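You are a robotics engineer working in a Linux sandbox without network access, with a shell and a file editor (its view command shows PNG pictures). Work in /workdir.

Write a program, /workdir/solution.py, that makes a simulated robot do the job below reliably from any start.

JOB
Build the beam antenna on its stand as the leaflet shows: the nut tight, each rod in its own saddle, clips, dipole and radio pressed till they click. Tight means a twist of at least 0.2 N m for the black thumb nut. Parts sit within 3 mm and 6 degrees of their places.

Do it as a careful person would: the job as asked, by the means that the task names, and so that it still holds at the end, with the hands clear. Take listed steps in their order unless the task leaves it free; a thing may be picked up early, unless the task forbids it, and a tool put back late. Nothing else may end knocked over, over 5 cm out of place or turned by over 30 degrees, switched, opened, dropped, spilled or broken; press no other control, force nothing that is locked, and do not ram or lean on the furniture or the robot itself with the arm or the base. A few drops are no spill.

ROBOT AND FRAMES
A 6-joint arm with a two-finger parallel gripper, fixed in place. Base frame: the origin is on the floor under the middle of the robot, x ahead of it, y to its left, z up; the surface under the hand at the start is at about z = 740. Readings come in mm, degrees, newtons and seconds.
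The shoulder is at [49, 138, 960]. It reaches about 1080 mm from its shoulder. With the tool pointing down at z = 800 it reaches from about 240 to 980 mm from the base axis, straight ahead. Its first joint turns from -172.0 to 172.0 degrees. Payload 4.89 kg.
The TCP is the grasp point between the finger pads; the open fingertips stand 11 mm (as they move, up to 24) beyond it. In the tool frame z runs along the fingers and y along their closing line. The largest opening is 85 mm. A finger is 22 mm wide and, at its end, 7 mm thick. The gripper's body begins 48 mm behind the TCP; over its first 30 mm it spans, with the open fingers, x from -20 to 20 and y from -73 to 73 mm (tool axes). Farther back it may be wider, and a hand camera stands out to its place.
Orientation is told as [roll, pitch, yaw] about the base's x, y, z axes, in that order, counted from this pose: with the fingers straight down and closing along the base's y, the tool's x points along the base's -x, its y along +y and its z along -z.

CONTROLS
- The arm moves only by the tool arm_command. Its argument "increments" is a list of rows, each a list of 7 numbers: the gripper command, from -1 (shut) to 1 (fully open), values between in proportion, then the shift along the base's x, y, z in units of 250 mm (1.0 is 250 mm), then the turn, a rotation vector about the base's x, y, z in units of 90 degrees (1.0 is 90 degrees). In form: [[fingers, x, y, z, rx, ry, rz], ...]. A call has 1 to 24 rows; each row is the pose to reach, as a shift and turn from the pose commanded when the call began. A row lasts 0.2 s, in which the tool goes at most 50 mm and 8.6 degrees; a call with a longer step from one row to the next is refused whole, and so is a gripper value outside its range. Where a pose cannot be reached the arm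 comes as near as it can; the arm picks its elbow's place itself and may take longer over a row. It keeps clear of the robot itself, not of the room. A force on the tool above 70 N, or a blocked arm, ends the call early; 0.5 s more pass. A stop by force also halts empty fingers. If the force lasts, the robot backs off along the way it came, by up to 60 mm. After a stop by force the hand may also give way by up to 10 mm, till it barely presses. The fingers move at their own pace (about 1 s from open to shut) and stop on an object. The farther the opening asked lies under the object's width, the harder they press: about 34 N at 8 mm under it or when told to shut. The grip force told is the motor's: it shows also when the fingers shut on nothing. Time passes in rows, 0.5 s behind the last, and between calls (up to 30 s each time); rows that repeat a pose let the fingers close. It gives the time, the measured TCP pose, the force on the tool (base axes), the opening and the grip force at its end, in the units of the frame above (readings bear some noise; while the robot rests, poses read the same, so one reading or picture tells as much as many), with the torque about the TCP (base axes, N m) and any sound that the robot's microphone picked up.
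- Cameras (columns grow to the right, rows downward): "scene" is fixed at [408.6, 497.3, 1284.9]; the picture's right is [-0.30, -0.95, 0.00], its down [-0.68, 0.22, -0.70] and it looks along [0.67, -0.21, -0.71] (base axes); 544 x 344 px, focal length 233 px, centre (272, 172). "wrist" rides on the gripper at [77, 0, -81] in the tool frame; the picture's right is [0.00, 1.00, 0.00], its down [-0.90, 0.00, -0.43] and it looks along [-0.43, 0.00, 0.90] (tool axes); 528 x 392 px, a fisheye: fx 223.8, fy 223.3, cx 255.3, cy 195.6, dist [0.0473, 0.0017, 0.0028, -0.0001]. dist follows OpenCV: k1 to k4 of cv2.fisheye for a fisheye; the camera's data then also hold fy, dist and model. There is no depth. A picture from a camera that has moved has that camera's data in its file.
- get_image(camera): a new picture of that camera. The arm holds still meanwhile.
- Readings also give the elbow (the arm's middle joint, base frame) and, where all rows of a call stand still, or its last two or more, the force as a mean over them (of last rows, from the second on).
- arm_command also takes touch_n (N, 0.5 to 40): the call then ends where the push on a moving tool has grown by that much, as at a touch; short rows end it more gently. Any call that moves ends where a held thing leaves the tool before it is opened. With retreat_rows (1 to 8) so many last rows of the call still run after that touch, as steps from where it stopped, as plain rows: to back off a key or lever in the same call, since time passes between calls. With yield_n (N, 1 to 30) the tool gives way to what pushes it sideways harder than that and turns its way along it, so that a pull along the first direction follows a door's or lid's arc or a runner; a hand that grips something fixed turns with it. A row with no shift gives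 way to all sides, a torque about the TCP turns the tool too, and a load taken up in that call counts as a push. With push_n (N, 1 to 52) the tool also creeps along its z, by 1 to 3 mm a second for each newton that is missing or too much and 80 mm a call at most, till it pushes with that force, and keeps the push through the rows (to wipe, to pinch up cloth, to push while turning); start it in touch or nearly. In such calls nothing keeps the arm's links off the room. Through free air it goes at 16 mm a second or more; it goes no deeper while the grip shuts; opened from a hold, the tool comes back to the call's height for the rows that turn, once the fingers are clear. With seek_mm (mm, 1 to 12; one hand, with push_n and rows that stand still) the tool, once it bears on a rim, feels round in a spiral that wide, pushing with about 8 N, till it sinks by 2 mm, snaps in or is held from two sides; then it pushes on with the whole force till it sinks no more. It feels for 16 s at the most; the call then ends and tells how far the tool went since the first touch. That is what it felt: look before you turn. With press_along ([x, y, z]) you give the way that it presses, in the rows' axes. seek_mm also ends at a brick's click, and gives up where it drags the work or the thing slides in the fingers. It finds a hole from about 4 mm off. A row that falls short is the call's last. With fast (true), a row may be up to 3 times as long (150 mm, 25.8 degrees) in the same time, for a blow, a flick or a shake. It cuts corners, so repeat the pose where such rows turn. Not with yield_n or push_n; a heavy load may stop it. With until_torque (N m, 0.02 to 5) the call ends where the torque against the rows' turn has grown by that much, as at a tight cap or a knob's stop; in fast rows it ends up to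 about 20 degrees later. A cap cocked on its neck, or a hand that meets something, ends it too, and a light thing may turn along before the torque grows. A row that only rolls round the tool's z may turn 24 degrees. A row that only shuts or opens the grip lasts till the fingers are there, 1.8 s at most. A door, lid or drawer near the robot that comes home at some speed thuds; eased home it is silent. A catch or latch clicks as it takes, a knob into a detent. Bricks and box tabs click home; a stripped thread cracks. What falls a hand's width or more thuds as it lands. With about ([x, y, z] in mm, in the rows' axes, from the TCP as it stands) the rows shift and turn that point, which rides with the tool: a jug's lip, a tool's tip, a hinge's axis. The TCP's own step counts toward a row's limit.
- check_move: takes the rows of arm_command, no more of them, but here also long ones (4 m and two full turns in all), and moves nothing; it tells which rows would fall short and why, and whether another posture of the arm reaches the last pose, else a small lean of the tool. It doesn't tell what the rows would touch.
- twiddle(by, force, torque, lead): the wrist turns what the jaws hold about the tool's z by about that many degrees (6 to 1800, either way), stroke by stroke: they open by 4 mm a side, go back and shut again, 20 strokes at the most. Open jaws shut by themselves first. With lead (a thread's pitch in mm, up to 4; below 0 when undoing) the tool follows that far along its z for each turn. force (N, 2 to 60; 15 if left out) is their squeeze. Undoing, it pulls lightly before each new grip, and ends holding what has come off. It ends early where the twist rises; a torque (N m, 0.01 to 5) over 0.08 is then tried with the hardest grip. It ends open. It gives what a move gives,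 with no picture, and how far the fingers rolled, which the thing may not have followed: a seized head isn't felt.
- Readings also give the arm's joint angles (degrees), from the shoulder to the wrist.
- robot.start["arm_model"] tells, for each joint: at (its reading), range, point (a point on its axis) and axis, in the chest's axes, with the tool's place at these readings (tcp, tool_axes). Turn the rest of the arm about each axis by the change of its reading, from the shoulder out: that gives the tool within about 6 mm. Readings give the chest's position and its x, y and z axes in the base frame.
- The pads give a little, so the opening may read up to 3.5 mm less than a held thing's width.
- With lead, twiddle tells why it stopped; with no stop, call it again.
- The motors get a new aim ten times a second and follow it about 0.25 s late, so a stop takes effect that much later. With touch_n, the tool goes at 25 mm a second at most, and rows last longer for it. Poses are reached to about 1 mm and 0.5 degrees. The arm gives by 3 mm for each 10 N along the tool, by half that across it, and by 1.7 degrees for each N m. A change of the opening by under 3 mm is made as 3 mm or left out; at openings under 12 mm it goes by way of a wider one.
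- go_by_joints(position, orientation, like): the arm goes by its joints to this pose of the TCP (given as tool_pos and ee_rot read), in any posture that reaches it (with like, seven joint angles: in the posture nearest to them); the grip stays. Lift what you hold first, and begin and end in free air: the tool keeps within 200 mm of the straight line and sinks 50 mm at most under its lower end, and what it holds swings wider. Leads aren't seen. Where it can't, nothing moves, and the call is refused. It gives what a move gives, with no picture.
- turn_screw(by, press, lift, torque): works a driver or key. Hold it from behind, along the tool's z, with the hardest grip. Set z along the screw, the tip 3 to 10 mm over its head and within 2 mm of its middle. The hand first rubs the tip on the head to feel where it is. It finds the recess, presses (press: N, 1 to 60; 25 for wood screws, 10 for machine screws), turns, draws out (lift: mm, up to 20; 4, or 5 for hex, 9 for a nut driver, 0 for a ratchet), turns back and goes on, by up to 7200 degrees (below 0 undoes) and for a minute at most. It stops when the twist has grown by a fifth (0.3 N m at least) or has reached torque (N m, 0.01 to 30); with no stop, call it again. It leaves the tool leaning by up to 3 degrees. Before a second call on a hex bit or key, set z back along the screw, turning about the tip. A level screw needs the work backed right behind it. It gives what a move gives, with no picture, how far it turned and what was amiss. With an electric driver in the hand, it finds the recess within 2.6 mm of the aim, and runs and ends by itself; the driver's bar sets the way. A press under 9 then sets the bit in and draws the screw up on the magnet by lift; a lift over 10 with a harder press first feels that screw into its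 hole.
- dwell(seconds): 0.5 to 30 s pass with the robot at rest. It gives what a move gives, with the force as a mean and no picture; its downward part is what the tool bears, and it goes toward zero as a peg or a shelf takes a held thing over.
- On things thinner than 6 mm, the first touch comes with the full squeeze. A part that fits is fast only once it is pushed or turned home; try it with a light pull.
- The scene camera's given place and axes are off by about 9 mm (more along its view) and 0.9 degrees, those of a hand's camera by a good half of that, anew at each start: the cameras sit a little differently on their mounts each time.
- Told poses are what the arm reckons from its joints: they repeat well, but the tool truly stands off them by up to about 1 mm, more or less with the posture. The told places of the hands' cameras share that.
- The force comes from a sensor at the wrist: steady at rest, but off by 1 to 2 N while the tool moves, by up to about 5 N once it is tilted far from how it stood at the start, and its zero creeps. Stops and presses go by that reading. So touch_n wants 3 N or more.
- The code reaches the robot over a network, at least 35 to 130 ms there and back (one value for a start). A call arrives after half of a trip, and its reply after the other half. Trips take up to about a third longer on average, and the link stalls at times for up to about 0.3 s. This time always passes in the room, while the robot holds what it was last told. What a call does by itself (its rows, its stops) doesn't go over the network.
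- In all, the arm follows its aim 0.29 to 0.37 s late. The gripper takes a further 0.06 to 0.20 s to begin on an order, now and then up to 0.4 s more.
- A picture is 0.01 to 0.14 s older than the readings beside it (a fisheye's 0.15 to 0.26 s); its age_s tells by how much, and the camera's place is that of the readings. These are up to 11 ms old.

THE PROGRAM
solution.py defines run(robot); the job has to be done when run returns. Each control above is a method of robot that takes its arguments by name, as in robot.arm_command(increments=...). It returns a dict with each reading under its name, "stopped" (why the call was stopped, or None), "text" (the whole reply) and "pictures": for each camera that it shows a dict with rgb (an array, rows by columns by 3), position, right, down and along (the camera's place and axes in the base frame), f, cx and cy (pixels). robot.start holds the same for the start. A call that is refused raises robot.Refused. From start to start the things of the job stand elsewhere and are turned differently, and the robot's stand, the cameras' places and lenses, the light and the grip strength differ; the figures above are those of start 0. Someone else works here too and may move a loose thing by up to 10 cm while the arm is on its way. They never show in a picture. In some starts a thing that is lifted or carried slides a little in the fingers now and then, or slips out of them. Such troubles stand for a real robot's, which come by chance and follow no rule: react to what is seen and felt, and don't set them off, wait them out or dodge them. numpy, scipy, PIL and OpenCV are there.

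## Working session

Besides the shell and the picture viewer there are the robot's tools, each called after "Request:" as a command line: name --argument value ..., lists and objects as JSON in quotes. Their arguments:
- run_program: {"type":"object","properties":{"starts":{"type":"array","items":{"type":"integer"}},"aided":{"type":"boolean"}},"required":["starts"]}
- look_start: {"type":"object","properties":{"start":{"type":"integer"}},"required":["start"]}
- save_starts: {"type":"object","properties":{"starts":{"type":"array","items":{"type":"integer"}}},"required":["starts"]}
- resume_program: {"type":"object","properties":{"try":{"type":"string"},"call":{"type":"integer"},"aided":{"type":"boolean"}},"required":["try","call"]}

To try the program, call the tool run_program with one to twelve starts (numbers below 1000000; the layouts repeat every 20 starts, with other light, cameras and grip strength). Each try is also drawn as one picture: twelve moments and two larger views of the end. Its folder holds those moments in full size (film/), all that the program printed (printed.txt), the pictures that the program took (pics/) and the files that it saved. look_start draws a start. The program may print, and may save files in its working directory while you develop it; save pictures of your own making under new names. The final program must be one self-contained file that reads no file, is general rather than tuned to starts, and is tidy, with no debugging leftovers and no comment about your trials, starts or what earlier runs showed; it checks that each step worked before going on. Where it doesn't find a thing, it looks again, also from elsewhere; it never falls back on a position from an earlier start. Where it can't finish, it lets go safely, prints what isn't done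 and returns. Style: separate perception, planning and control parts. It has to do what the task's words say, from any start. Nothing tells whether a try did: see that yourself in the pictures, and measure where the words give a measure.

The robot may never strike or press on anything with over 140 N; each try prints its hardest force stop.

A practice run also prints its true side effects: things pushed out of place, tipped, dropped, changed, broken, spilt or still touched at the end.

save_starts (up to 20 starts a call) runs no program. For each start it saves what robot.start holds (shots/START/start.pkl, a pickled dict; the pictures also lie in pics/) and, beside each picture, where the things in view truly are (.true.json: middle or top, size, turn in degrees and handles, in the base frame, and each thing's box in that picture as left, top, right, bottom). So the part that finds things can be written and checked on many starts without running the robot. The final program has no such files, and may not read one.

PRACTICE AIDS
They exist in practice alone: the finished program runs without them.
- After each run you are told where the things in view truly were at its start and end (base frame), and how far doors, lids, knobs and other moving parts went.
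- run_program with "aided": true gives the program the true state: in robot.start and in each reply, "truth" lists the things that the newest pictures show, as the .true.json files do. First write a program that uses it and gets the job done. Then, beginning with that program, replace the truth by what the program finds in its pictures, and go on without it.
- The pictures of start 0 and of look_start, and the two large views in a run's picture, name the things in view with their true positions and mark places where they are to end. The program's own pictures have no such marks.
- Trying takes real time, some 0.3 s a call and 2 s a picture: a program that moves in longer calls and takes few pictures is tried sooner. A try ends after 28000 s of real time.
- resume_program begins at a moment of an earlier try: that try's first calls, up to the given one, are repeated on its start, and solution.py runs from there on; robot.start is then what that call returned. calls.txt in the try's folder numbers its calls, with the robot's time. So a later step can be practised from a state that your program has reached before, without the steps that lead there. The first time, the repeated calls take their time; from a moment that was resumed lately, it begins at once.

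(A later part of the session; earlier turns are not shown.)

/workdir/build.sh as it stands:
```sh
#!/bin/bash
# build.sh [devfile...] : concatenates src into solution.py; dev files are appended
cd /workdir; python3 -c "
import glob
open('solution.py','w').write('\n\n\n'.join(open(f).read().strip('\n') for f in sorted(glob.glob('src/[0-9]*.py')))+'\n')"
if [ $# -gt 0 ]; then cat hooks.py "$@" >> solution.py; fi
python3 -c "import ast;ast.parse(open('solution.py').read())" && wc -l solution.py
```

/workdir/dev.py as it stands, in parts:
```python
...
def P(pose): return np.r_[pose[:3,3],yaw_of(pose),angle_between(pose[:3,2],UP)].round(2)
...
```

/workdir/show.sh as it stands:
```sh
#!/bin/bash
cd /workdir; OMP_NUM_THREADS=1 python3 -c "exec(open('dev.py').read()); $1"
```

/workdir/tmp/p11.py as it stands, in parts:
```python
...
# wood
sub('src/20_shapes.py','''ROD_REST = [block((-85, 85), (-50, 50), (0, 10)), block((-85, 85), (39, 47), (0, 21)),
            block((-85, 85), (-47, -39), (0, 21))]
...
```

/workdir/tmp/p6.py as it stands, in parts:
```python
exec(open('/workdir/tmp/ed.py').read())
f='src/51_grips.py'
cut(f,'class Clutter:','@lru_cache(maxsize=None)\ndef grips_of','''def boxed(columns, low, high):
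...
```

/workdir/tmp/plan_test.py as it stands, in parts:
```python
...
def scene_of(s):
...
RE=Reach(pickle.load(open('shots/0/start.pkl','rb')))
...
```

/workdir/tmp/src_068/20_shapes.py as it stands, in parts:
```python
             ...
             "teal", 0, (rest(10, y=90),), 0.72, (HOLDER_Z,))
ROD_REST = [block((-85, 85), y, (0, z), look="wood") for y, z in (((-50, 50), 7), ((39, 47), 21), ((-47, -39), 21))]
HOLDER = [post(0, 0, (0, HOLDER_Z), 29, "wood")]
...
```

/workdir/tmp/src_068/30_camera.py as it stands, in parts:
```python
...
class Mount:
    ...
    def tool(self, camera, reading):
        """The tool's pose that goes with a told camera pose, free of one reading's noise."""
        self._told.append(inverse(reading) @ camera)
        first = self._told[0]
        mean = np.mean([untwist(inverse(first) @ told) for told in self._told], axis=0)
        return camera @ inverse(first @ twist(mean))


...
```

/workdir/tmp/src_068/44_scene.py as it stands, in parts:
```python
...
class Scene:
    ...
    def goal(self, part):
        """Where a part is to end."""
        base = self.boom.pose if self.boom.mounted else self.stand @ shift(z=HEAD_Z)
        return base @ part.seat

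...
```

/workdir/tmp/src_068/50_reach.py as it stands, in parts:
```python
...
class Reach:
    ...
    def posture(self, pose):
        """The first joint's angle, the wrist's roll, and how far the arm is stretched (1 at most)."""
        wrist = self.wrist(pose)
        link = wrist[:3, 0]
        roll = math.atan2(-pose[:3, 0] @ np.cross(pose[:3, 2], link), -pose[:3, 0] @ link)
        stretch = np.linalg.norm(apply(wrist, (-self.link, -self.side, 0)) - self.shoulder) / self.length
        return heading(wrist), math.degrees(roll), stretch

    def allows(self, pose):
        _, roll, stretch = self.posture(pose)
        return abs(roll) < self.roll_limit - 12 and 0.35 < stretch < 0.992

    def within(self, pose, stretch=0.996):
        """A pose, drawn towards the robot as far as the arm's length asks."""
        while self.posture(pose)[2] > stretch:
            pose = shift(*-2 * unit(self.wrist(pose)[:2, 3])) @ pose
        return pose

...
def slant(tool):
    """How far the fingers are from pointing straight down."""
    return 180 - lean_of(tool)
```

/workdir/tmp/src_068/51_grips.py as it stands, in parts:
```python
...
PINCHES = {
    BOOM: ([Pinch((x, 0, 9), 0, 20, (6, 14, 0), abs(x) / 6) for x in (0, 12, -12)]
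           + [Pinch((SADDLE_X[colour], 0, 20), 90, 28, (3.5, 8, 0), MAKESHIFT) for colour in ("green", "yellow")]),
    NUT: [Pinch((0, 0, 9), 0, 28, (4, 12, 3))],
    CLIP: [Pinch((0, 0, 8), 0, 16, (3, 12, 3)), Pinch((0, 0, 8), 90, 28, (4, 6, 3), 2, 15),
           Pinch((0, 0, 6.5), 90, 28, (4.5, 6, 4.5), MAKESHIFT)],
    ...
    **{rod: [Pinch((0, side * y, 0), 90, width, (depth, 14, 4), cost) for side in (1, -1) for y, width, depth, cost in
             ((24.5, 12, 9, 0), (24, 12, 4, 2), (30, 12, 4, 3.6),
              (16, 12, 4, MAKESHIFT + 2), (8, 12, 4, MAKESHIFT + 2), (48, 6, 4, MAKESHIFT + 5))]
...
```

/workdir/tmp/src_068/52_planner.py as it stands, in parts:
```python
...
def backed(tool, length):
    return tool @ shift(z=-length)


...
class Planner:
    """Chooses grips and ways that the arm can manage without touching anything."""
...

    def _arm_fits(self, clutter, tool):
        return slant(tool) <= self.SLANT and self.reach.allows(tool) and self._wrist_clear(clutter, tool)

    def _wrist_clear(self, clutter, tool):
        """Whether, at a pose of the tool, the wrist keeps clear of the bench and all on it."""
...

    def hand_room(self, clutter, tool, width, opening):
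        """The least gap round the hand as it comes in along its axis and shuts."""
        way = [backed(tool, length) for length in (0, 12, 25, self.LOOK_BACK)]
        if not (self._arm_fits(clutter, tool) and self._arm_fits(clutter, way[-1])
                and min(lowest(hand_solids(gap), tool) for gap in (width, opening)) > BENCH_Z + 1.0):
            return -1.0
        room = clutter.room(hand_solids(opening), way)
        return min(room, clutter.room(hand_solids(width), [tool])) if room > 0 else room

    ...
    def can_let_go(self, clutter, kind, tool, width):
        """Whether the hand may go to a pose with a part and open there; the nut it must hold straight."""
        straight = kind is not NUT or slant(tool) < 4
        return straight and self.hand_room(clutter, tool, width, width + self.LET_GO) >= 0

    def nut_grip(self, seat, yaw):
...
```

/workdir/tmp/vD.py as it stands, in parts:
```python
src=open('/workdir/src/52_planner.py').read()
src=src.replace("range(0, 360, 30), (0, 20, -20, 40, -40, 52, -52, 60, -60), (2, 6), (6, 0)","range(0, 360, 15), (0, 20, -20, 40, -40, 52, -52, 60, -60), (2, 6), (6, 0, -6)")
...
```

View /workdir/tmp/a.png

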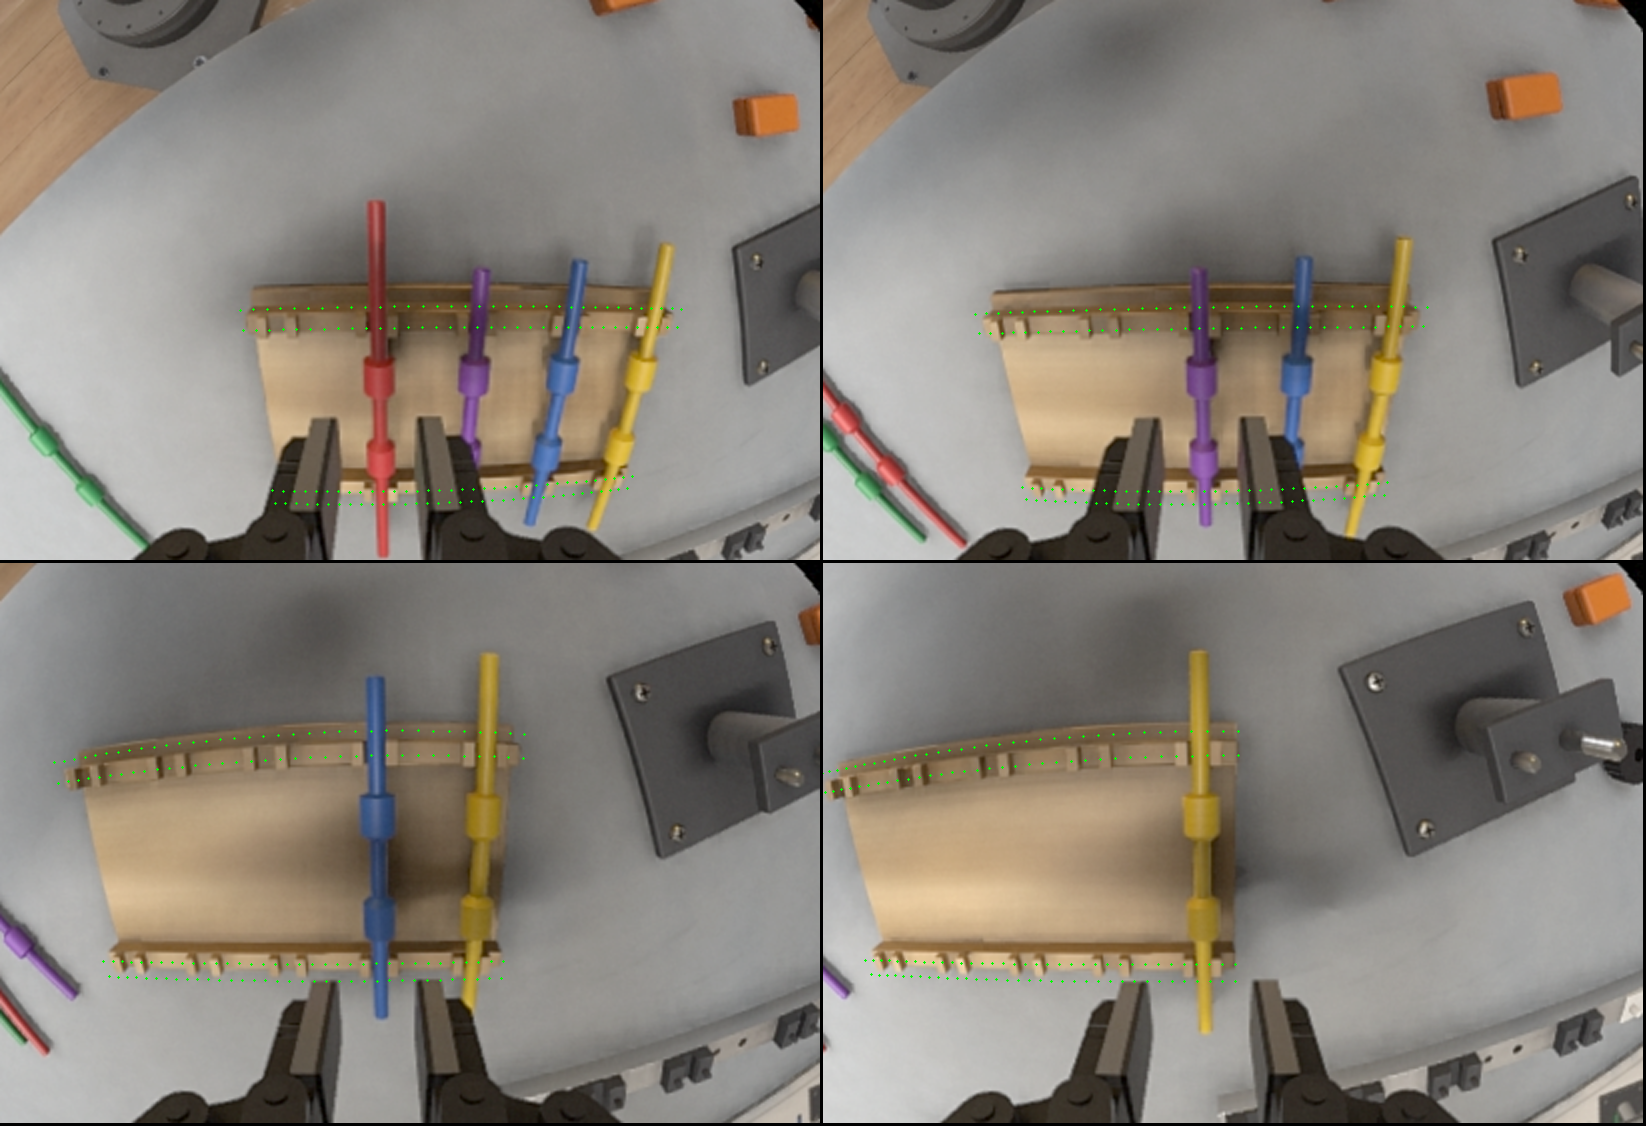

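```bash
cd /workdir && cat src/50_reach.py; ls runs/062_start429 | head; grep -n "way\|MOUNT red\|sighted\|held\|SETBACK" runs/062_start429/log.txt | head -30 | cut -c1-220
```

```text
# ----------------------------------------------------------------------------
# Planning: where the hand can go.
# ----------------------------------------------------------------------------

DOWN = turn(y=180)           # the tool's axes with the fingers straight down


def hand_at(x, y, z, yaw=0.0):
    return upright(x, y, z, yaw) @ DOWN


def near(a, b, length, angle):
    off = untwist(inverse(a) @ b)
    return np.linalg.norm(off[:3]) <= length and np.linalg.norm(off[3:]) <= angle


class Reach:
    """The limits that the arm's length and its wrist set to the hand."""

    def __init__(self, start):
        model = start["arm_model"]
        points = np.array(model["point"]) + start["chest position"]
        across = np.array(model["axis"][1])
        flat = points - np.outer((points - points[0]) @ across, across)
        self.shoulder = points[0]
        self.side = (points[6] - points[0]) @ across
        self.length = np.linalg.norm(flat[3] - flat[1]) + np.linalg.norm(flat[4] - flat[3])
        self.link = abs((points[6] - points[5]) @ unit(model["axis"][5]))
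        self.hand = abs((np.array(model["tcp"]) + start["chest position"] - points[5]) @ unit(model["axis"][6]))
        self.roll_limit = model["range"][6][1]

    def wrist(self, pose):
        """The wrist's frame for a tool pose: x along its link, y along the arm's level axes."""
        middle = pose[:3, 3] - self.hand * pose[:3, 2]
        x, y, _ = middle - self.shoulder
        swing = math.atan2(y, x) - math.asin(min(self.side / math.hypot(x, y), 1.0))
        across = np.array([-math.sin(swing), math.cos(swing), 0.0])
        link = unit(np.cross(pose[:3, 2], across))
        frame = shift(*middle)
        frame[:3, :3] = np.c_[link, across, np.cross(link, across)]
        return frame

    def wrist_solids(self):
        return [block((-self.link - 50, 50), (-self.side - 55, 50), (-50, 50))]

    def posture(self, pose):
        """The first joint's angle, the wrist's roll, and how far the arm is stretched (1 at most)."""
        wrist = self.wrist(pose)
        link = wrist[:3, 0]
        roll = math.atan2(-pose[:3, 0] @ np.cross(pose[:3, 2], link), -pose[:3, 0] @ link)
        stretch = np.linalg.norm(apply(wrist, (-self.link, -self.side, 0)) - self.shoulder) / self.length
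        return heading(wrist), math.degrees(roll), stretch

    def allows(self, pose):
        _, roll, stretch = self.posture(pose)
        return abs(roll) < self.roll_limit - 12 and 0.35 < stretch < 0.992

    def within(self, pose, stretch=0.996):
        """A pose, drawn towards the robot as far as the arm's length asks."""
        while self.posture(pose)[2] > stretch:
            pose = shift(*-2 * unit(self.wrist(pose)[:2, 3])) @ pose
        return pose

    def line(self, start, end, step, turn_step):
        """Poses after start, in a line as straight as the reach allows; the hand turns the way that the wrist can."""
        (swing, roll, _), (end_swing, end_roll, _) = self.posture(start), self.posture(end)
        guess = (end_swing - end_roll) - (swing - roll)
        spin = guess + wrap(heading(end) - heading(start) - guess)
        lean = untwist(inverse(start) @ turn(z=-spin) @ end)[3:]
        count = math.ceil(max(distance(start, end) / step, math.hypot(spin, *lean) / turn_step, 1))
        poses = []
        for share in np.arange(1, count + 1) / count:
            pose = turn(z=share * spin) @ start @ turn(*share * lean)
            pose[:3, 3] = start[:3, 3] + share * (end - start)[:3, 3]
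            poses.append(self.within(pose))
        if max(map(distance, [start, *poses], poses)) > 48:
            return self.line(start, end, 0.8 * step, 0.8 * turn_step)
        return poses


def heading(tool):
    """The hand's yaw, told by its closing line, which stays nearly level."""
    return math.degrees(math.atan2(-tool[0, 1], tool[1, 1]))


def slant(tool):
    """How far the fingers are from pointing straight down."""
    return 180 - lean_of(tool)


calls.txt
film
film.png
pics
printed.txt
solution.pygrep: runs/062_start429/log.txt: No such file or directory
```

```bash
cd /workdir && cat > tmp/l9.py <<'E'
exec(open('/workdir/tmp/plan_test.py').read().split("if __name__")[0])
for s in range(20):
    sc=scene_of(s); pl=Planner(RE,sc)
    b=sc.parts[0]; b.pose=sc.goal(b); b.mounted=True
    out=[]
    for p in (sc.parts[2],sc.parts[6]):
        g=sc.goal(p)
        st=[min(RE.posture(gg@pn.tool(f,0))[2] for f in (0,180) for gg in [g]) for pn in PINCHES[p.kind] if pn.cost==0]
        st2=[min(RE.posture(backed(gg@pn.tool(f,0),50))[2] for f in (0,180) for gg in [g]) for pn in PINCHES[p.kind] if pn.cost==0]
        out.append((p.kind.name[:3],np.round(st,3),np.round(st2,3)))
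    print(s,P(sc.stand),*out)
E
python3 tmp/l9.py; grep -l . runs/0*start429/log.txt runs/0*start9/log.txt runs/0*9/log.txt 2>/dev/null | tail -5
```

```text
0 [670. 390. 740. -90.   0.] ('red', array([0.9 , 0.85]), array([0.91, 0.86])) ('pur', array([0.7 , 0.65]), array([0.72, 0.67]))
1 [620. 440. 740. -90.   0.] ('red', array([0.89, 0.85]), array([0.9 , 0.86])) ('pur', array([0.67, 0.62]), array([0.69, 0.64]))
2 [670. 440. 740. -90.   0.] ('red', array([0.94, 0.89]), array([0.95, 0.9 ])) ('pur', array([0.73, 0.68]), array([0.74, 0.69]))
3 [620. 290. 740. -90.   0.] ('red', array([0.77, 0.72]), array([0.78, 0.74])) ('pur', array([0.61, 0.55]), array([0.63, 0.57]))
4 [670. 390. 740. -90.   0.] ('red', array([0.9 , 0.85]), array([0.91, 0.86])) ('pur', array([0.7 , 0.65]), array([0.72, 0.67]))
5 [670. 390. 740. -90.   0.] ('red', array([0.9 , 0.85]), array([0.91, 0.86])) ('pur', array([0.7 , 0.65]), array([0.72, 0.67]))
6 [720. 390. 740. -90.   0.] ('red', array([0.94, 0.9 ]), array([0.95, 0.91])) ('pur', array([0.76, 0.71]), array([0.78, 0.72]))
7 [670. 340. 740. -90.   0.] ('red', array([0.86, 0.81]), array([0.87, 0.82])) ('pur', array([0.69, 0.63]), array([0.7 , 0.65]))
8 [620. 440. 740. -90.   0.] ('red', array([0.89, 0.85]), array([0.9 , 0.86])) ('pur', array([0.67, 0.62]), array([0.69, 0.64]))
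9 [770. 440. 740. -90.   0.] ('red', array([1.03, 0.98]), array([1.04, 0.99])) ('pur', array([0.84, 0.79]), array([0.85, 0.8 ]))
10 [770. 340. 740. -90.   0.] ('red', array([0.96, 0.91]), array([0.97, 0.92])) ('pur', array([0.8 , 0.75]), array([0.82, 0.76]))
11 [670. 340. 740. -90.   0.] ('red', array([0.86, 0.81]), array([0.87, 0.82])) ('pur', array([0.69, 0.63]), array([0.7 , 0.65]))
12 [670. 340. 740. -90.   0.] ('red', array([0.86, 0.81]), array([0.87, 0.82])) ('pur', array([0.69, 0.63]), array([0.7 , 0.65]))
13 [620. 390. 740. -90.   0.] ('red', array([0.85, 0.81]), array([0.86, 0.82])) ('pur', array([0.65, 0.59]), array([0.66, 0.61]))
14 [720. 440. 740. -90.   0.] ('red', array([0.98, 0.94]), array([0.99, 0.95])) ('pur', array([0.79, 0.73]), array([0.8 , 0.74]))
15 [670. 340. 740. -90.   0.] ('red', array([0.86, 0.81]), array([0.87, 0.82])) ('pur', array([0.69, 0.63]), array([0.7 , 0.65]))
16 [720. 390. 740. -90.   0.] ('red', array([0.94, 0.9 ]), array([0.95, 0.91])) ('pur', array([0.76, 0.71]), array([0.78, 0.72]))
17 [670. 290. 740. -90.   0.] ('red', array([0.82, 0.77]), array([0.83, 0.79])) ('pur', array([0.67, 0.61]), array([0.69, 0.63]))
18 [570. 340. 740. -90.   0.] ('red', array([0.76, 0.72]), array([0.78, 0.73])) ('pur', array([0.57, 0.51]), array([0.59, 0.53]))
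19 [670. 440. 740. -90.   0.] ('red', array([0.94, 0.89]), array([0.95, 0.9 ])) ('pur', array([0.73, 0.68]), array([0.74, 0.69]))
runs/021_start109/log.txt
runs/022_start109/log.txt
runs/023_start129/log.txt
runs/024_start139/log.txt
runs/044_start309/log.txt
```

Request:
save_starts --starts '[449,429]'

```text
shots/449: start.pkl, pics/000_scene.true.json, pics/000_wrist.true.json
shots/429: start.pkl, pics/000_scene.true.json, pics/000_wrist.true.json
```

```bash
cd /workdir && ./show.sh "
m=Mount()
for n in pics('068_start449')[12:70]:
    v=PV('068_start449',n,m); print(n,H(v.tool))
"
```

```text
36 [836.21 234.63 789.2    0.26   0.08]
45 [716.43 289.4  830.86  11.36   0.33]
52 [866.42 189.33 786.47  56.63   0.42]
61 [695.06 364.82 818.82  73.5    0.29]
69 [772.74  91.57 789.31 -61.31   0.19]
79 [707.13 547.78 818.99  83.55   0.54]
85 [628.24 601.58 789.44  38.91   0.1 ]
93 [878.43 411.97 816.99  98.29  14.64]
100 [769.04 431.51 859.33  90.29  14.97]
106 [769.21 418.75 871.67  90.28  14.33]
110 [835.76 234.75 818.86  -0.12   0.12]
117 [767.93 440.7  859.19 -51.62   0.09]
125 [ 770.36  441.2   892.74 -127.8     0.26]
199 [769.81 441.08 889.51 -94.78   0.19]
203 [690.64 174.08 826.28  11.22   0.2 ]
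211 [742.72 588.36 855.52   0.41   0.14]
216 [690.28 175.23 796.03  11.27   0.14]
224 [689.95 174.42 825.73  11.26   0.74]
232 [742.88 588.18 855.49   0.1    0.29]
237 [690.42 174.83 795.89  11.03   0.46]
245 [690.5  174.86 825.79  11.39   0.33]
252 [743.28 587.93 855.09   0.28   0.18]
258 [691.   174.7  795.19  11.49   0.54]
265 [690.35 173.91 825.42  11.48   0.16]
273 [742.77 587.91 855.96   0.18   0.24]
278 [690.75 174.46 796.51  11.32   0.41]
285 [690.67 174.39 826.31  11.64   0.34]
293 [743.04 588.13 855.24   0.35   0.17]
298 [691.68 174.2  795.48  11.66   0.24]
306 [691.68 173.05 825.82  11.33   0.21]
313 [742.09 588.26 854.89  -0.02   0.31]
319 [692.41 173.96 795.81  11.22   0.43]
326 [691.29 172.78 825.97  11.23   0.08]
333 [742.13 588.67 854.92   0.12   0.09]
339 [742.44 588.18 881.63   0.14   0.09]
342 [865.86 188.88 816.77  56.21   0.63]
348 [791.3  478.65 859.91  -0.08   0.28]
353 [791.83 479.   884.54   0.39   0.25]
357 [745.32 148.59 825.84  11.33   0.15]
363 [792.79 396.36 856.08   0.19   0.29]
368 [792.2  397.27 881.38   0.17   0.33]
371 [676.34 244.51 826.19  11.62   0.11]
378 [ 700.98  160.15 1050.67    0.04    0.21]
380 [ 700.79  340.13 1049.69    0.02    0.11]
383 [724.33 251.7  830.15  11.28   0.16]
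389 [825.83 164.73 787.26 -78.43   0.34]
397 [826.17 164.85 816.75 -78.43   0.16]
403 [791.65 342.38 860.16   0.16   0.36]
408 [792.97 343.29 884.67   0.63   0.12]
411 [731.11 218.34 825.36  11.12   0.47]
416 [791.41 289.1  855.72  -0.1    0.29]
422 [792.1  289.23 881.19   0.23   0.02]
425 [763.92 108.34 819.65 -61.67  15.28]
433 [768.75 580.67 867.31  90.03  14.83]
440 [768.63 568.27 896.83  90.03  15.03]
444 [627.88 601.   819.4   38.99   0.38]
450 [769.45 475.92 866.22  89.87   0.37]
458 [769.72 476.28 897.99  89.9    0.28]
```

```bash
cd /workdir && python3 - <<'E'
import re
def sub(f,a,b):
    s=open(f).read(); assert s.count(a)==1,(f,a,s.count(a)); open(f,'w').write(s.replace(a,b))
sub('src/50_reach.py','''    def allows(self, pose):
        _, roll, stretch = self.posture(pose)
        return abs(roll) < self.roll_limit - 12 and 0.35 < stretch < 0.992
''','''    def allows(self, pose, margin=1.0):
        """Whether the arm gets to a pose with this share of its usual margin to spare."""
        _, roll, stretch = self.posture(pose)
        return abs(roll) < self.roll_limit - 12 * margin and 0.35 < stretch < 1 - 0.008 * margin
''')
sub('src/52_planner.py','''    def _arm_fits(self, clutter, tool):
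        return slant(tool) <= self.SLANT and self.reach.allows(tool) and self._wrist_clear(clutter, tool)
''','''    def _arm_fits(self, clutter, tool, margin=1.0):
        return slant(tool) <= self.SLANT and self.reach.allows(tool, margin) and self._wrist_clear(clutter, tool)
''')
sub('src/52_planner.py','''    def hand_room(self, clutter, tool, width, opening):''','''    def hand_room(self, clutter, tool, width, opening, margin=1.0):''')
sub('src/52_planner.py','''        if not (self._arm_fits(clutter, tool) and self._arm_fits(clutter, way[-1])
''','''        if not (self._arm_fits(clutter, tool, margin)
                and self._arm_fits(clutter, self.reach.within(way[-1], 0.99), margin)
''')
sub('src/52_planner.py','''width + self.LET_GO) >= 0
''','''width + self.LET_GO, margin=0.5) >= 0
''')
sub('src/20_shapes.py','((39, 47), 21), ((-47, -39), 21))]','((37, 44), 21), ((-44, -37), 21))]')
sub('src/51_grips.py','((24.5, 12, 9, 0), (24, 12, 4, 2), (30, 12, 4, 3.6),','((23.2, 12, 9, 0), (23.5, 12, 4, 2), (30, 12, 4, 3.6),')
E
(for i in "0 1 2 3 4" "5 6 7 8 9" "10 11 12 13 14" "15 16 17 18 19"; do OMP_NUM_THREADS=1 python3 tmp/plan_test.py $i & done; wait) | sort -n; nproc
./show.sh "
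m=Mount()
for n in pics('068_start441')[10:40]:
    v=PV('068_start441',n,m); print(n,H(v.tool))
"
```

```text
0 P:red >108L0 P:purp>144L0 P:clip>171L0 P:dipo>310L0 bo nu re*3.6 ye gr bl pu*3.6 cl cl cl*2.0 cl*2.0 cl*2.0 di ra 11s
1 P:clip>232L0 P:clip>101L0 P:clip>410L0 P:clip>283L0 bo nu re ye gr bl pu cl*2.0 cl*2.0 cl cl*2.0 cl di ra 7s
2 P:yell>216L0 P:gree>149L0 P:blue>233L0 P:purp>259L0 P:clip>79L0 P:dipo>298L0 bo*2.0 nu re ye*3.6 gr*3.6 bl*3.6 pu*3.6 cl*2.0 cl*2.0 cl*2.0 cl*2.0 cl di ra 10s
3 P:red >148L0 P:yell>249L0 P:clip>267L0 P:clip>259L0 P:clip>145L0 P:clip>428L0 bo nu re*3.6 ye*3.6 gr bl pu cl cl cl cl cl*2.0 di ra 9s
4 P:nut>80L0 P:red >116L0 P:yell>230L0 P:blue>230L0 P:purp>245L0 P:clip>364L0 P:clip>173L0 bo nu re*3.6 ye*2.0 gr bl*3.6 pu*3.6 cl*2.0 cl cl cl*2.0 cl*2.0 di ra 10s
5 P:blue>120L0 P:clip>355L0 P:clip>265L0 P:clip>312L0 P:dipo>357L0 bo nu re ye gr bl*3.6 pu cl*2.0 cl*2.0 cl*2.0 cl cl di ra 8s
6 P:clip>214L0 P:clip>252L0 P:clip>62L0 P:clip>172L0 bo nu re ye gr bl pu cl*2.0 cl*2.0 cl*2.0 cl*2.0 cl di ra 7s
7 P:red >118L0 P:purp>121L0 P:clip>209L0 P:clip>209L0 P:clip>236L0 P:clip>166L0 P:dipo>179L0 bo nu re*3.6 ye gr bl pu*3.6 cl*2.0 cl*2.0 cl cl*2.0 cl di ra 10s
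8 P:red >197L0 P:yell>214L0 P:gree>213L0 P:blue>331L0 P:purp>299L0 P:clip>487L0 P:clip>61L0 P:clip>99L0 bo nu re*3.6 ye*3.6 gr*3.6 bl*3.6 pu*3.6 cl cl cl*2.0 cl*2.0 cl*2.0 di ra 13s
9 P:nut>178L0 P:red >154L0 P:yell>366L0 P:gree>245L0 P:blue>368L0 P:purp>364L0 P:clip>335L0 P:clip>282L0 bot15 nu re*3.6 ye*3.6 gr*3.6 bl*3.6 pu*3.6 clt15*2.0 cl cl cl*2.0 cl*2.0 di ra 9s
10 P:nut>85L0 P:purp>142L0 P:clip>374L0 P:clip>56L0 P:clip>233L0 P:clip>403L0 P:dipo>440L0 bot15 nu re ye gr bl pu*3.6 cl cl*2.0 cl cl cl*2.0 di ra 12s
11 P:nut>103L0 P:red >117L0 P:blue>233L0 P:clip>103L0 P:clip>133L0 P:clip>234L0 P:clip>198L0 P:clip>308L0 bo nu re*3.6 ye gr bl*3.6 pu cl cl cl cl*2.0 cl*2.0 di ra 13s
12 P:nut>121L0 P:yell>215L0 P:purp>151L0 P:clip>59L0 P:clip>204L0 P:clip>66L0 bo nu re ye*3.6 gr bl pu*3.6 cl*2.0 cl cl cl*2.0 cl di ra 11s
13 P:clip>396L0 P:clip>142L0 P:clip>326L0 bo nu re ye gr bl pu cl*2.0 cl cl cl cl*2.0 di ra 8s
14 P:yell>205L0 P:gree>112L0 P:blue>265L0 P:clip>304L0 P:clip>298L0 bo nu re ye*3.6 gr*3.6 bl*3.6 pu cl cl*2.0 cl cl*2.0 cl*2.0 di ra 5s
15 P:blue>203L0 P:purp>218L0 P:clip>103L0 P:clip>162L0 P:clip>85L0 bo nu re ye gr bl*3.6 pu*3.6 cl cl cl cl cl*2.0 di ra 10s
16 P:blue>112L0 P:purp>146L0 P:clip>312L0 P:clip>184L0 P:clip>122L0 bo nu re ye gr bl*3.6 pu*3.6 cl*2.0 cl*2.0 cl*2.0 cl cl*2.0 di ra 9s
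17 P:purp>147L0 P:clip>112L0 P:clip>301L0 P:clip>77L0 bo nu re ye gr bl pu*3.6 cl*2.0 cl*2.0 cl cl*2.0 cl*2.0 di ra 7s
18 P:red >135L0 P:blue>242L0 P:purp>241L0 P:clip>373L0 P:clip>456L0 bo nu re*3.6 ye gr bl*3.6 pu*3.6 cl*2.0 cl cl cl*2.0 cl*2.0 di ra 9s
19 P:blue>152L0 P:clip>268L0 P:clip>414L0 P:dipo>316L0 bo nu re ye gr bl*3.6 pu cl cl*2.0 cl cl cl*2.0 di ra 8s
2
25 [654.3  330.93 970.51   0.03   0.14]
28 [ 439.63  220.06 1050.93    0.03    0.16]
33 [559.4  305.56 820.29  87.91   0.23]
39 [511.67 349.26 789.59  87.91   0.25]
48 [595.34 598.64 820.52 101.41   0.13]
55 [495.14 573.23 790.99 101.38   0.17]
63 [557.89 541.56 820.31 101.85   0.1 ]
71 [496.07 412.79 791.23 -33.29   0.15]
81 [539.53 450.86 820.07  79.34   0.12]
88 [511.44 269.77 790.37  34.22   0.19]
96 [764.36 383.3  818.11  87.12   0.22]
104 [619.45 441.37 858.78  89.72   0.42]
109 [619.12 441.64 872.83  89.7    0.17]
113 [550.01 193.86 819.12   0.23   0.37]
120 [619.08 441.28 859.02 -52.12   0.29]
128 [ 618.42  442.55  891.45 -128.1     0.43]
133 [570.01 536.84 940.92  -0.19   0.06]
135 [568.7  346.7  940.5   -0.21   0.07]
137 [609.58 410.36 883.93  72.66   0.25]
140 [587.72 451.55 883.96 -17.42   0.29]
142 [ 629.23  473.69  884.17 -107.43    0.08]
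147 [650.64 431.73 883.9  162.31   0.23]
149 [606.15 415.33 897.31  73.06   0.2 ]
152 [584.04 456.71 897.37 -17.12   0.11]
163 [619.63 441.75 859.32 -52.13   0.24]
171 [ 619.21  440.77  892.81 -128.18    0.32]
243 [619.4  440.91 889.03 -86.26   0.23]
246 [677.78 145.79 826.18   0.17   0.13]
254 [644.76 590.85 855.46  -0.36   0.03]
259 [645.85 591.39 883.11   0.17   0.75]
```

```bash
cd /workdir && sed -i 's/((37, 44), 21), ((-44, -37), 21))]/((38, 45), 21), ((-45, -38), 21))]/' src/20_shapes.py && sed -i 's/((23.2, 12, 9, 0), (23.5, 12, 4, 2),/((23.2, 12, 9, 0), (24, 12, 4, 2),/' src/51_grips.py && (for i in "0 1 2 3 4 5 6 7 8 9" "10 11 12 13 14 15 16 17 18 19"; do OMP_NUM_THREADS=1 python3 tmp/plan_test.py $i & done; wait) | sort -n
./show.sh "
ims=[]
for n in (120,128,137,142,149,152,163,171):
    im=cv2.imread(f'runs/068_start441/pics/{n:03d}_wrist.png')[110:330,160:360]
    im=(255*(im/255)**.6).astype(np.uint8); im=cv2.resize(im,None,fx=2,fy=2,interpolation=cv2.INTER_CUBIC); cv2.putText(im,str(n),(3,18),0,.7,(0,255,255),2); ims.append(im)
tile(ims)
"; sed -n 118,172p runs/068_start441/calls.txt | tr '\n' ';'
```

```text
0 P:clip>382L0 P:dipo>224L0 bo nu re ye gr bl pu cl*2.0 cl cl*2.0 cl*2.0 cl*2.0 di ra 5s
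1 P:clip>232L0 P:clip>101L0 P:clip>410L0 P:clip>283L0 bo nu re ye gr bl pu cl*2.0 cl*2.0 cl cl*2.0 cl di ra 4s
2 P:yell>216L0 P:clip>79L0 P:dipo>245L0 bo*2.0 nu re ye*2.0 gr bl pu cl*2.0 cl*2.0 cl*2.0 cl*2.0 cl di ra 4s
3 P:yell>249L0 P:clip>267L0 P:clip>259L0 P:clip>145L0 P:clip>349L0 bo nu re ye*2.0 gr bl pu cl cl cl cl cl di ra 4s
4 P:nut>80L0 P:yell>218L0 P:blue>218L0 P:clip>282L0 P:clip>173L0 bo nu re ye*2.0 gr bl*2.0 pu cl*2.0 cl cl cl*2.0 cl*2.0 di ra 7s
5 P:clip>355L0 P:clip>247L0 P:clip>245L0 P:dipo>318L0 bo nu re ye gr bl pu cl*2.0 cl*2.0 cl*2.0 cl cl di ra 5s
6 P:clip>214L0 P:clip>252L0 P:clip>62L0 P:clip>172L0 bo nu re ye gr bl pu cl*2.0 cl*2.0 cl*2.0 cl*2.0 cl di ra 5s
7 P:clip>233L0 P:clip>204L0 P:clip>226L0 P:clip>229L0 P:dipo>179L0 bo nu re ye gr bl pu cl*2.0 cl cl cl*2.0 cl di ra 5s
8 P:yell>214L0 P:blue>237L0 P:clip>218L0 P:clip>489L0 P:clip>343L0 bo nu re ye*2.0 gr bl*2.0 pu cl cl cl cl*2.0 cl di ra 6s
9 P:nut>178L0 P:yell>261L0 P:clip>446L0 P:clip>382L0 bot15 nu re ye*2.0 gr bl pu clt15 cl cl cl*2.0 cl*2.0 di ra 5s
10 P:nut>85L0 P:clip>374L0 P:clip>56L0 P:clip>365L0 P:clip>130L0 P:dipo>282L0 bot15 nu re ye gr bl pu cl cl*2.0 cl cl cl*2.0 di ra 6s
11 P:nut>103L0 P:clip>103L0 P:clip>133L0 P:clip>234L0 P:clip>198L0 P:clip>308L0 bo nu re ye gr bl pu cl cl cl cl*2.0 cl*2.0 di ra 5s
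12 P:nut>121L0 P:clip>59L0 P:clip>392L0 P:clip>292L0 bo nu re ye gr bl pu cl*2.0 cl cl cl*2.0 cl di ra 4s
13 P:clip>396L0 P:clip>142L0 P:clip>326L0 bo nu re ye gr bl pu cl*2.0 cl cl cl cl*2.0 di ra 5s
14 P:yell>205L0 P:clip>304L0 P:clip>298L0 bo nu re ye*2.0 gr bl pu cl cl*2.0 cl cl*2.0 cl*2.0 di ra 5s
15 P:clip>103L0 P:clip>162L0 P:clip>85L0 bo nu re ye gr bl pu cl cl cl cl cl*2.0 di ra 5s
16 P:clip>312L0 P:clip>162L0 P:clip>237L0 bo nu re ye gr bl pu cl*2.0 cl*2.0 cl cl*2.0 cl*2.0 di ra 5s
17 P:clip>112L0 P:clip>301L0 P:clip>77L0 bo nu re ye gr bl pu cl*2.0 cl*2.0 cl cl*2.0 cl*2.0 di ra 4s
18 P:clip>373L0 P:clip>435L0 bo nu re ye gr bl pu cl*2.0 cl cl cl cl*2.0 di ra 4s
19 P:clip>375L0 P:clip>125L0 P:dipo>316L0 bo nu re ye gr bl pu cl cl*2.0 cl cl cl*2.0 di ra 5s
118 241.8 s arm_command;119 243.1 s arm_command;120 243.2 s get_image;121 252.1 s arm_command;122 252.2 s get_image;123 256.3 s arm_command;124 256.3 s get_image;125 257.8 s arm_command;126 262.5 s arm_command;127 263.8 s arm_command;128 267.4 s arm_command;129 269.4 s arm_command;130 271.1 s arm_command;131 272.7 s arm_command;132 277.5 s arm_command;133 279.7 s arm_command;134 279.8 s get_image;135 281.4 s arm_command;136 282.9 s arm_command;137 284.4 s arm_command;138 285.9 s arm_command;139 287.5 s arm_command;140 289.5 s arm_command;141 289.6 s get_image;142 290.6 s arm_command;143 294.2 s arm_command;144 296.1 s arm_command;145 298.0 s arm_command;146 299.4 s arm_command;147 303.0 s arm_command;148 304.5 s arm_command;149 307.3 s arm_command;150 308.7 s arm_command;151 311.7 s arm_command;152 313.2 s arm_command;153 316.2 s arm_command;154 318.0 s arm_command;155 321.4 s arm_command;156 323.3 s arm_command;157 326.3 s arm_command;158 328.1 s arm_command;159 331.1 s arm_command;160 333.0 s arm_command;161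 336.0 s arm_command;162 337.5 s arm_command;163 340.5 s arm_command;164 342.0 s arm_command;165 345.0 s arm_command;166 346.5 s arm_command;167 350.0 s arm_command;168 351.9 s arm_command;169 355.8 s arm_command;170 357.7 s arm_command;171 360.5 s arm_command;172 361.9 s arm_command;
```

View /workdir/tmp/a.png

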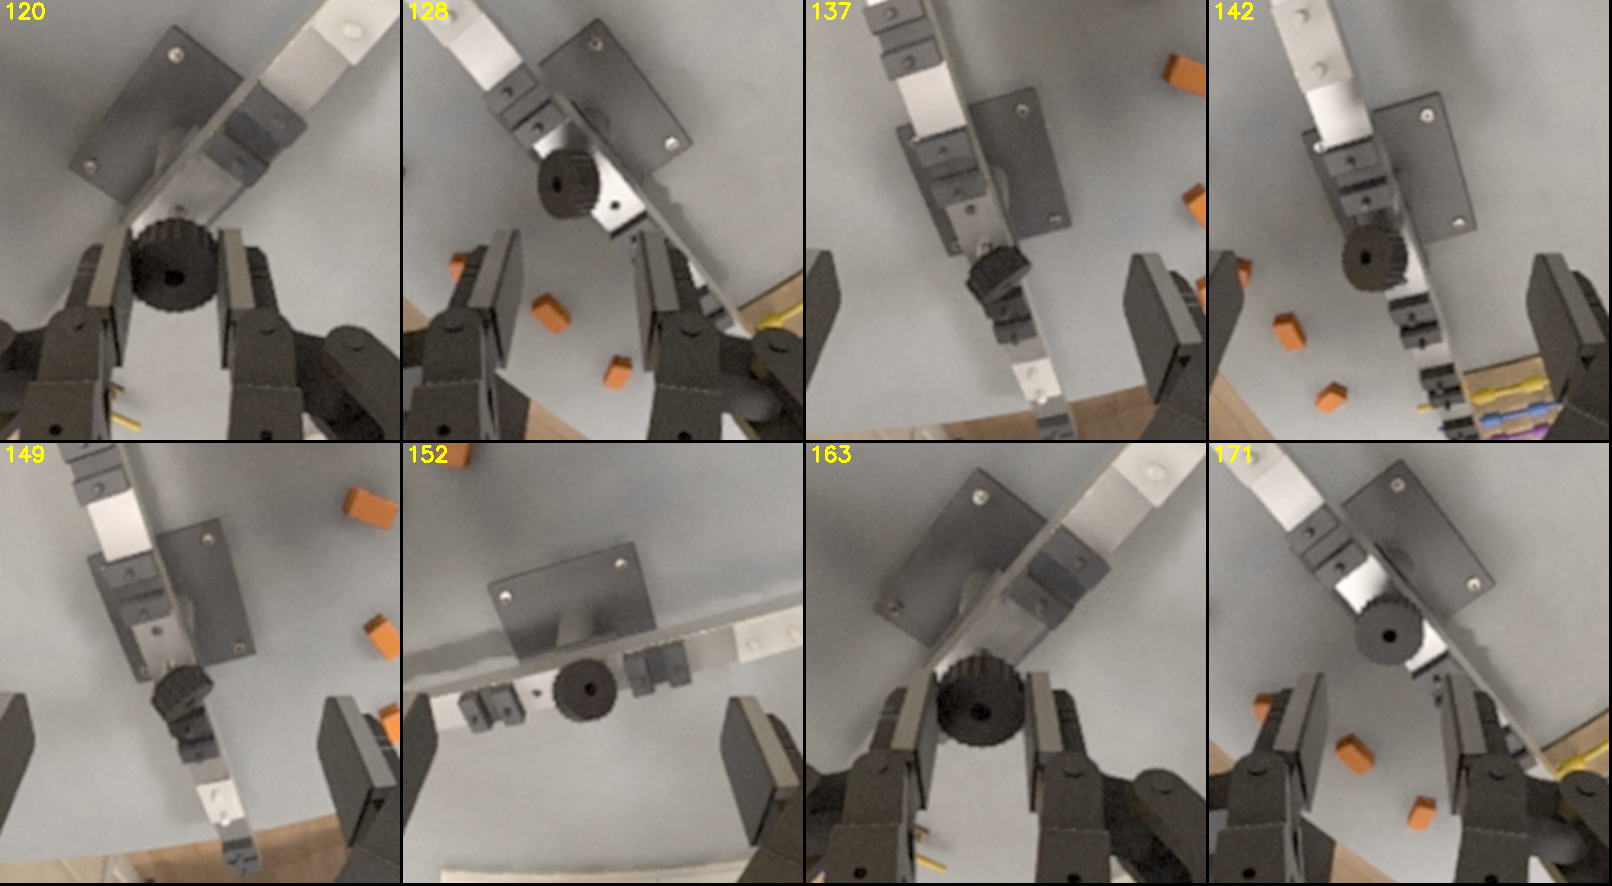

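```bash
cd /workdir && ./build.sh && awk 'length>120' solution.py | wc -l && python3 -m pyflakes solution.py; cp solution.py tmp/cand_069.py; rm -rf tmp/src_069; cp -r src tmp/src_069; diff tmp/final_068.py solution.py
```

```text
2270 solution.py
0
315c315
< ROD_REST = [block((-85, 85), y, (0, z), look="wood") for y, z in (((-50, 50), 7), ((39, 47), 21), ((-47, -39), 21))]
---
> ROD_REST = [block((-85, 85), y, (0, z), look="wood") for y, z in (((-50, 50), 7), ((38, 45), 21), ((-45, -38), 21))]
1278c1278,1279
<     def allows(self, pose):
---
>     def allows(self, pose, margin=1.0):
>         """Whether the arm gets to a pose with this share of its usual margin to spare."""
1280c1281
<         return abs(roll) < self.roll_limit - 12 and 0.35 < stretch < 0.992
---
>         return abs(roll) < self.roll_limit - 12 * margin and 0.35 < stretch < 1 - 0.008 * margin
1354c1355
<              ((24.5, 12, 9, 0), (24, 12, 4, 2), (30, 12, 4, 3.6),
---
>              ((23.2, 12, 9, 0), (24, 12, 4, 2), (30, 12, 4, 3.6),
1453,1454c1454,1455
<     def _arm_fits(self, clutter, tool):
<         return slant(tool) <= self.SLANT and self.reach.allows(tool) and self._wrist_clear(clutter, tool)
---
>     def _arm_fits(self, clutter, tool, margin=1.0):
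>         return slant(tool) <= self.SLANT and self.reach.allows(tool, margin) and self._wrist_clear(clutter, tool)
1465c1466
<     def hand_room(self, clutter, tool, width, opening):
---
>     def hand_room(self, clutter, tool, width, opening, margin=1.0):
1468c1469,1470
<         if not (self._arm_fits(clutter, tool) and self._arm_fits(clutter, way[-1])
---
>         if not (self._arm_fits(clutter, tool, margin)
>                 and self._arm_fits(clutter, self.reach.within(way[-1], 0.99), margin)
1530c1532
<         return straight and self.hand_room(clutter, tool, width, width + self.LET_GO) >= 0
---
>         return straight and self.hand_room(clutter, tool, width, width + self.LET_GO, margin=0.5) >= 0
python3.13: No module named pyflakes
```

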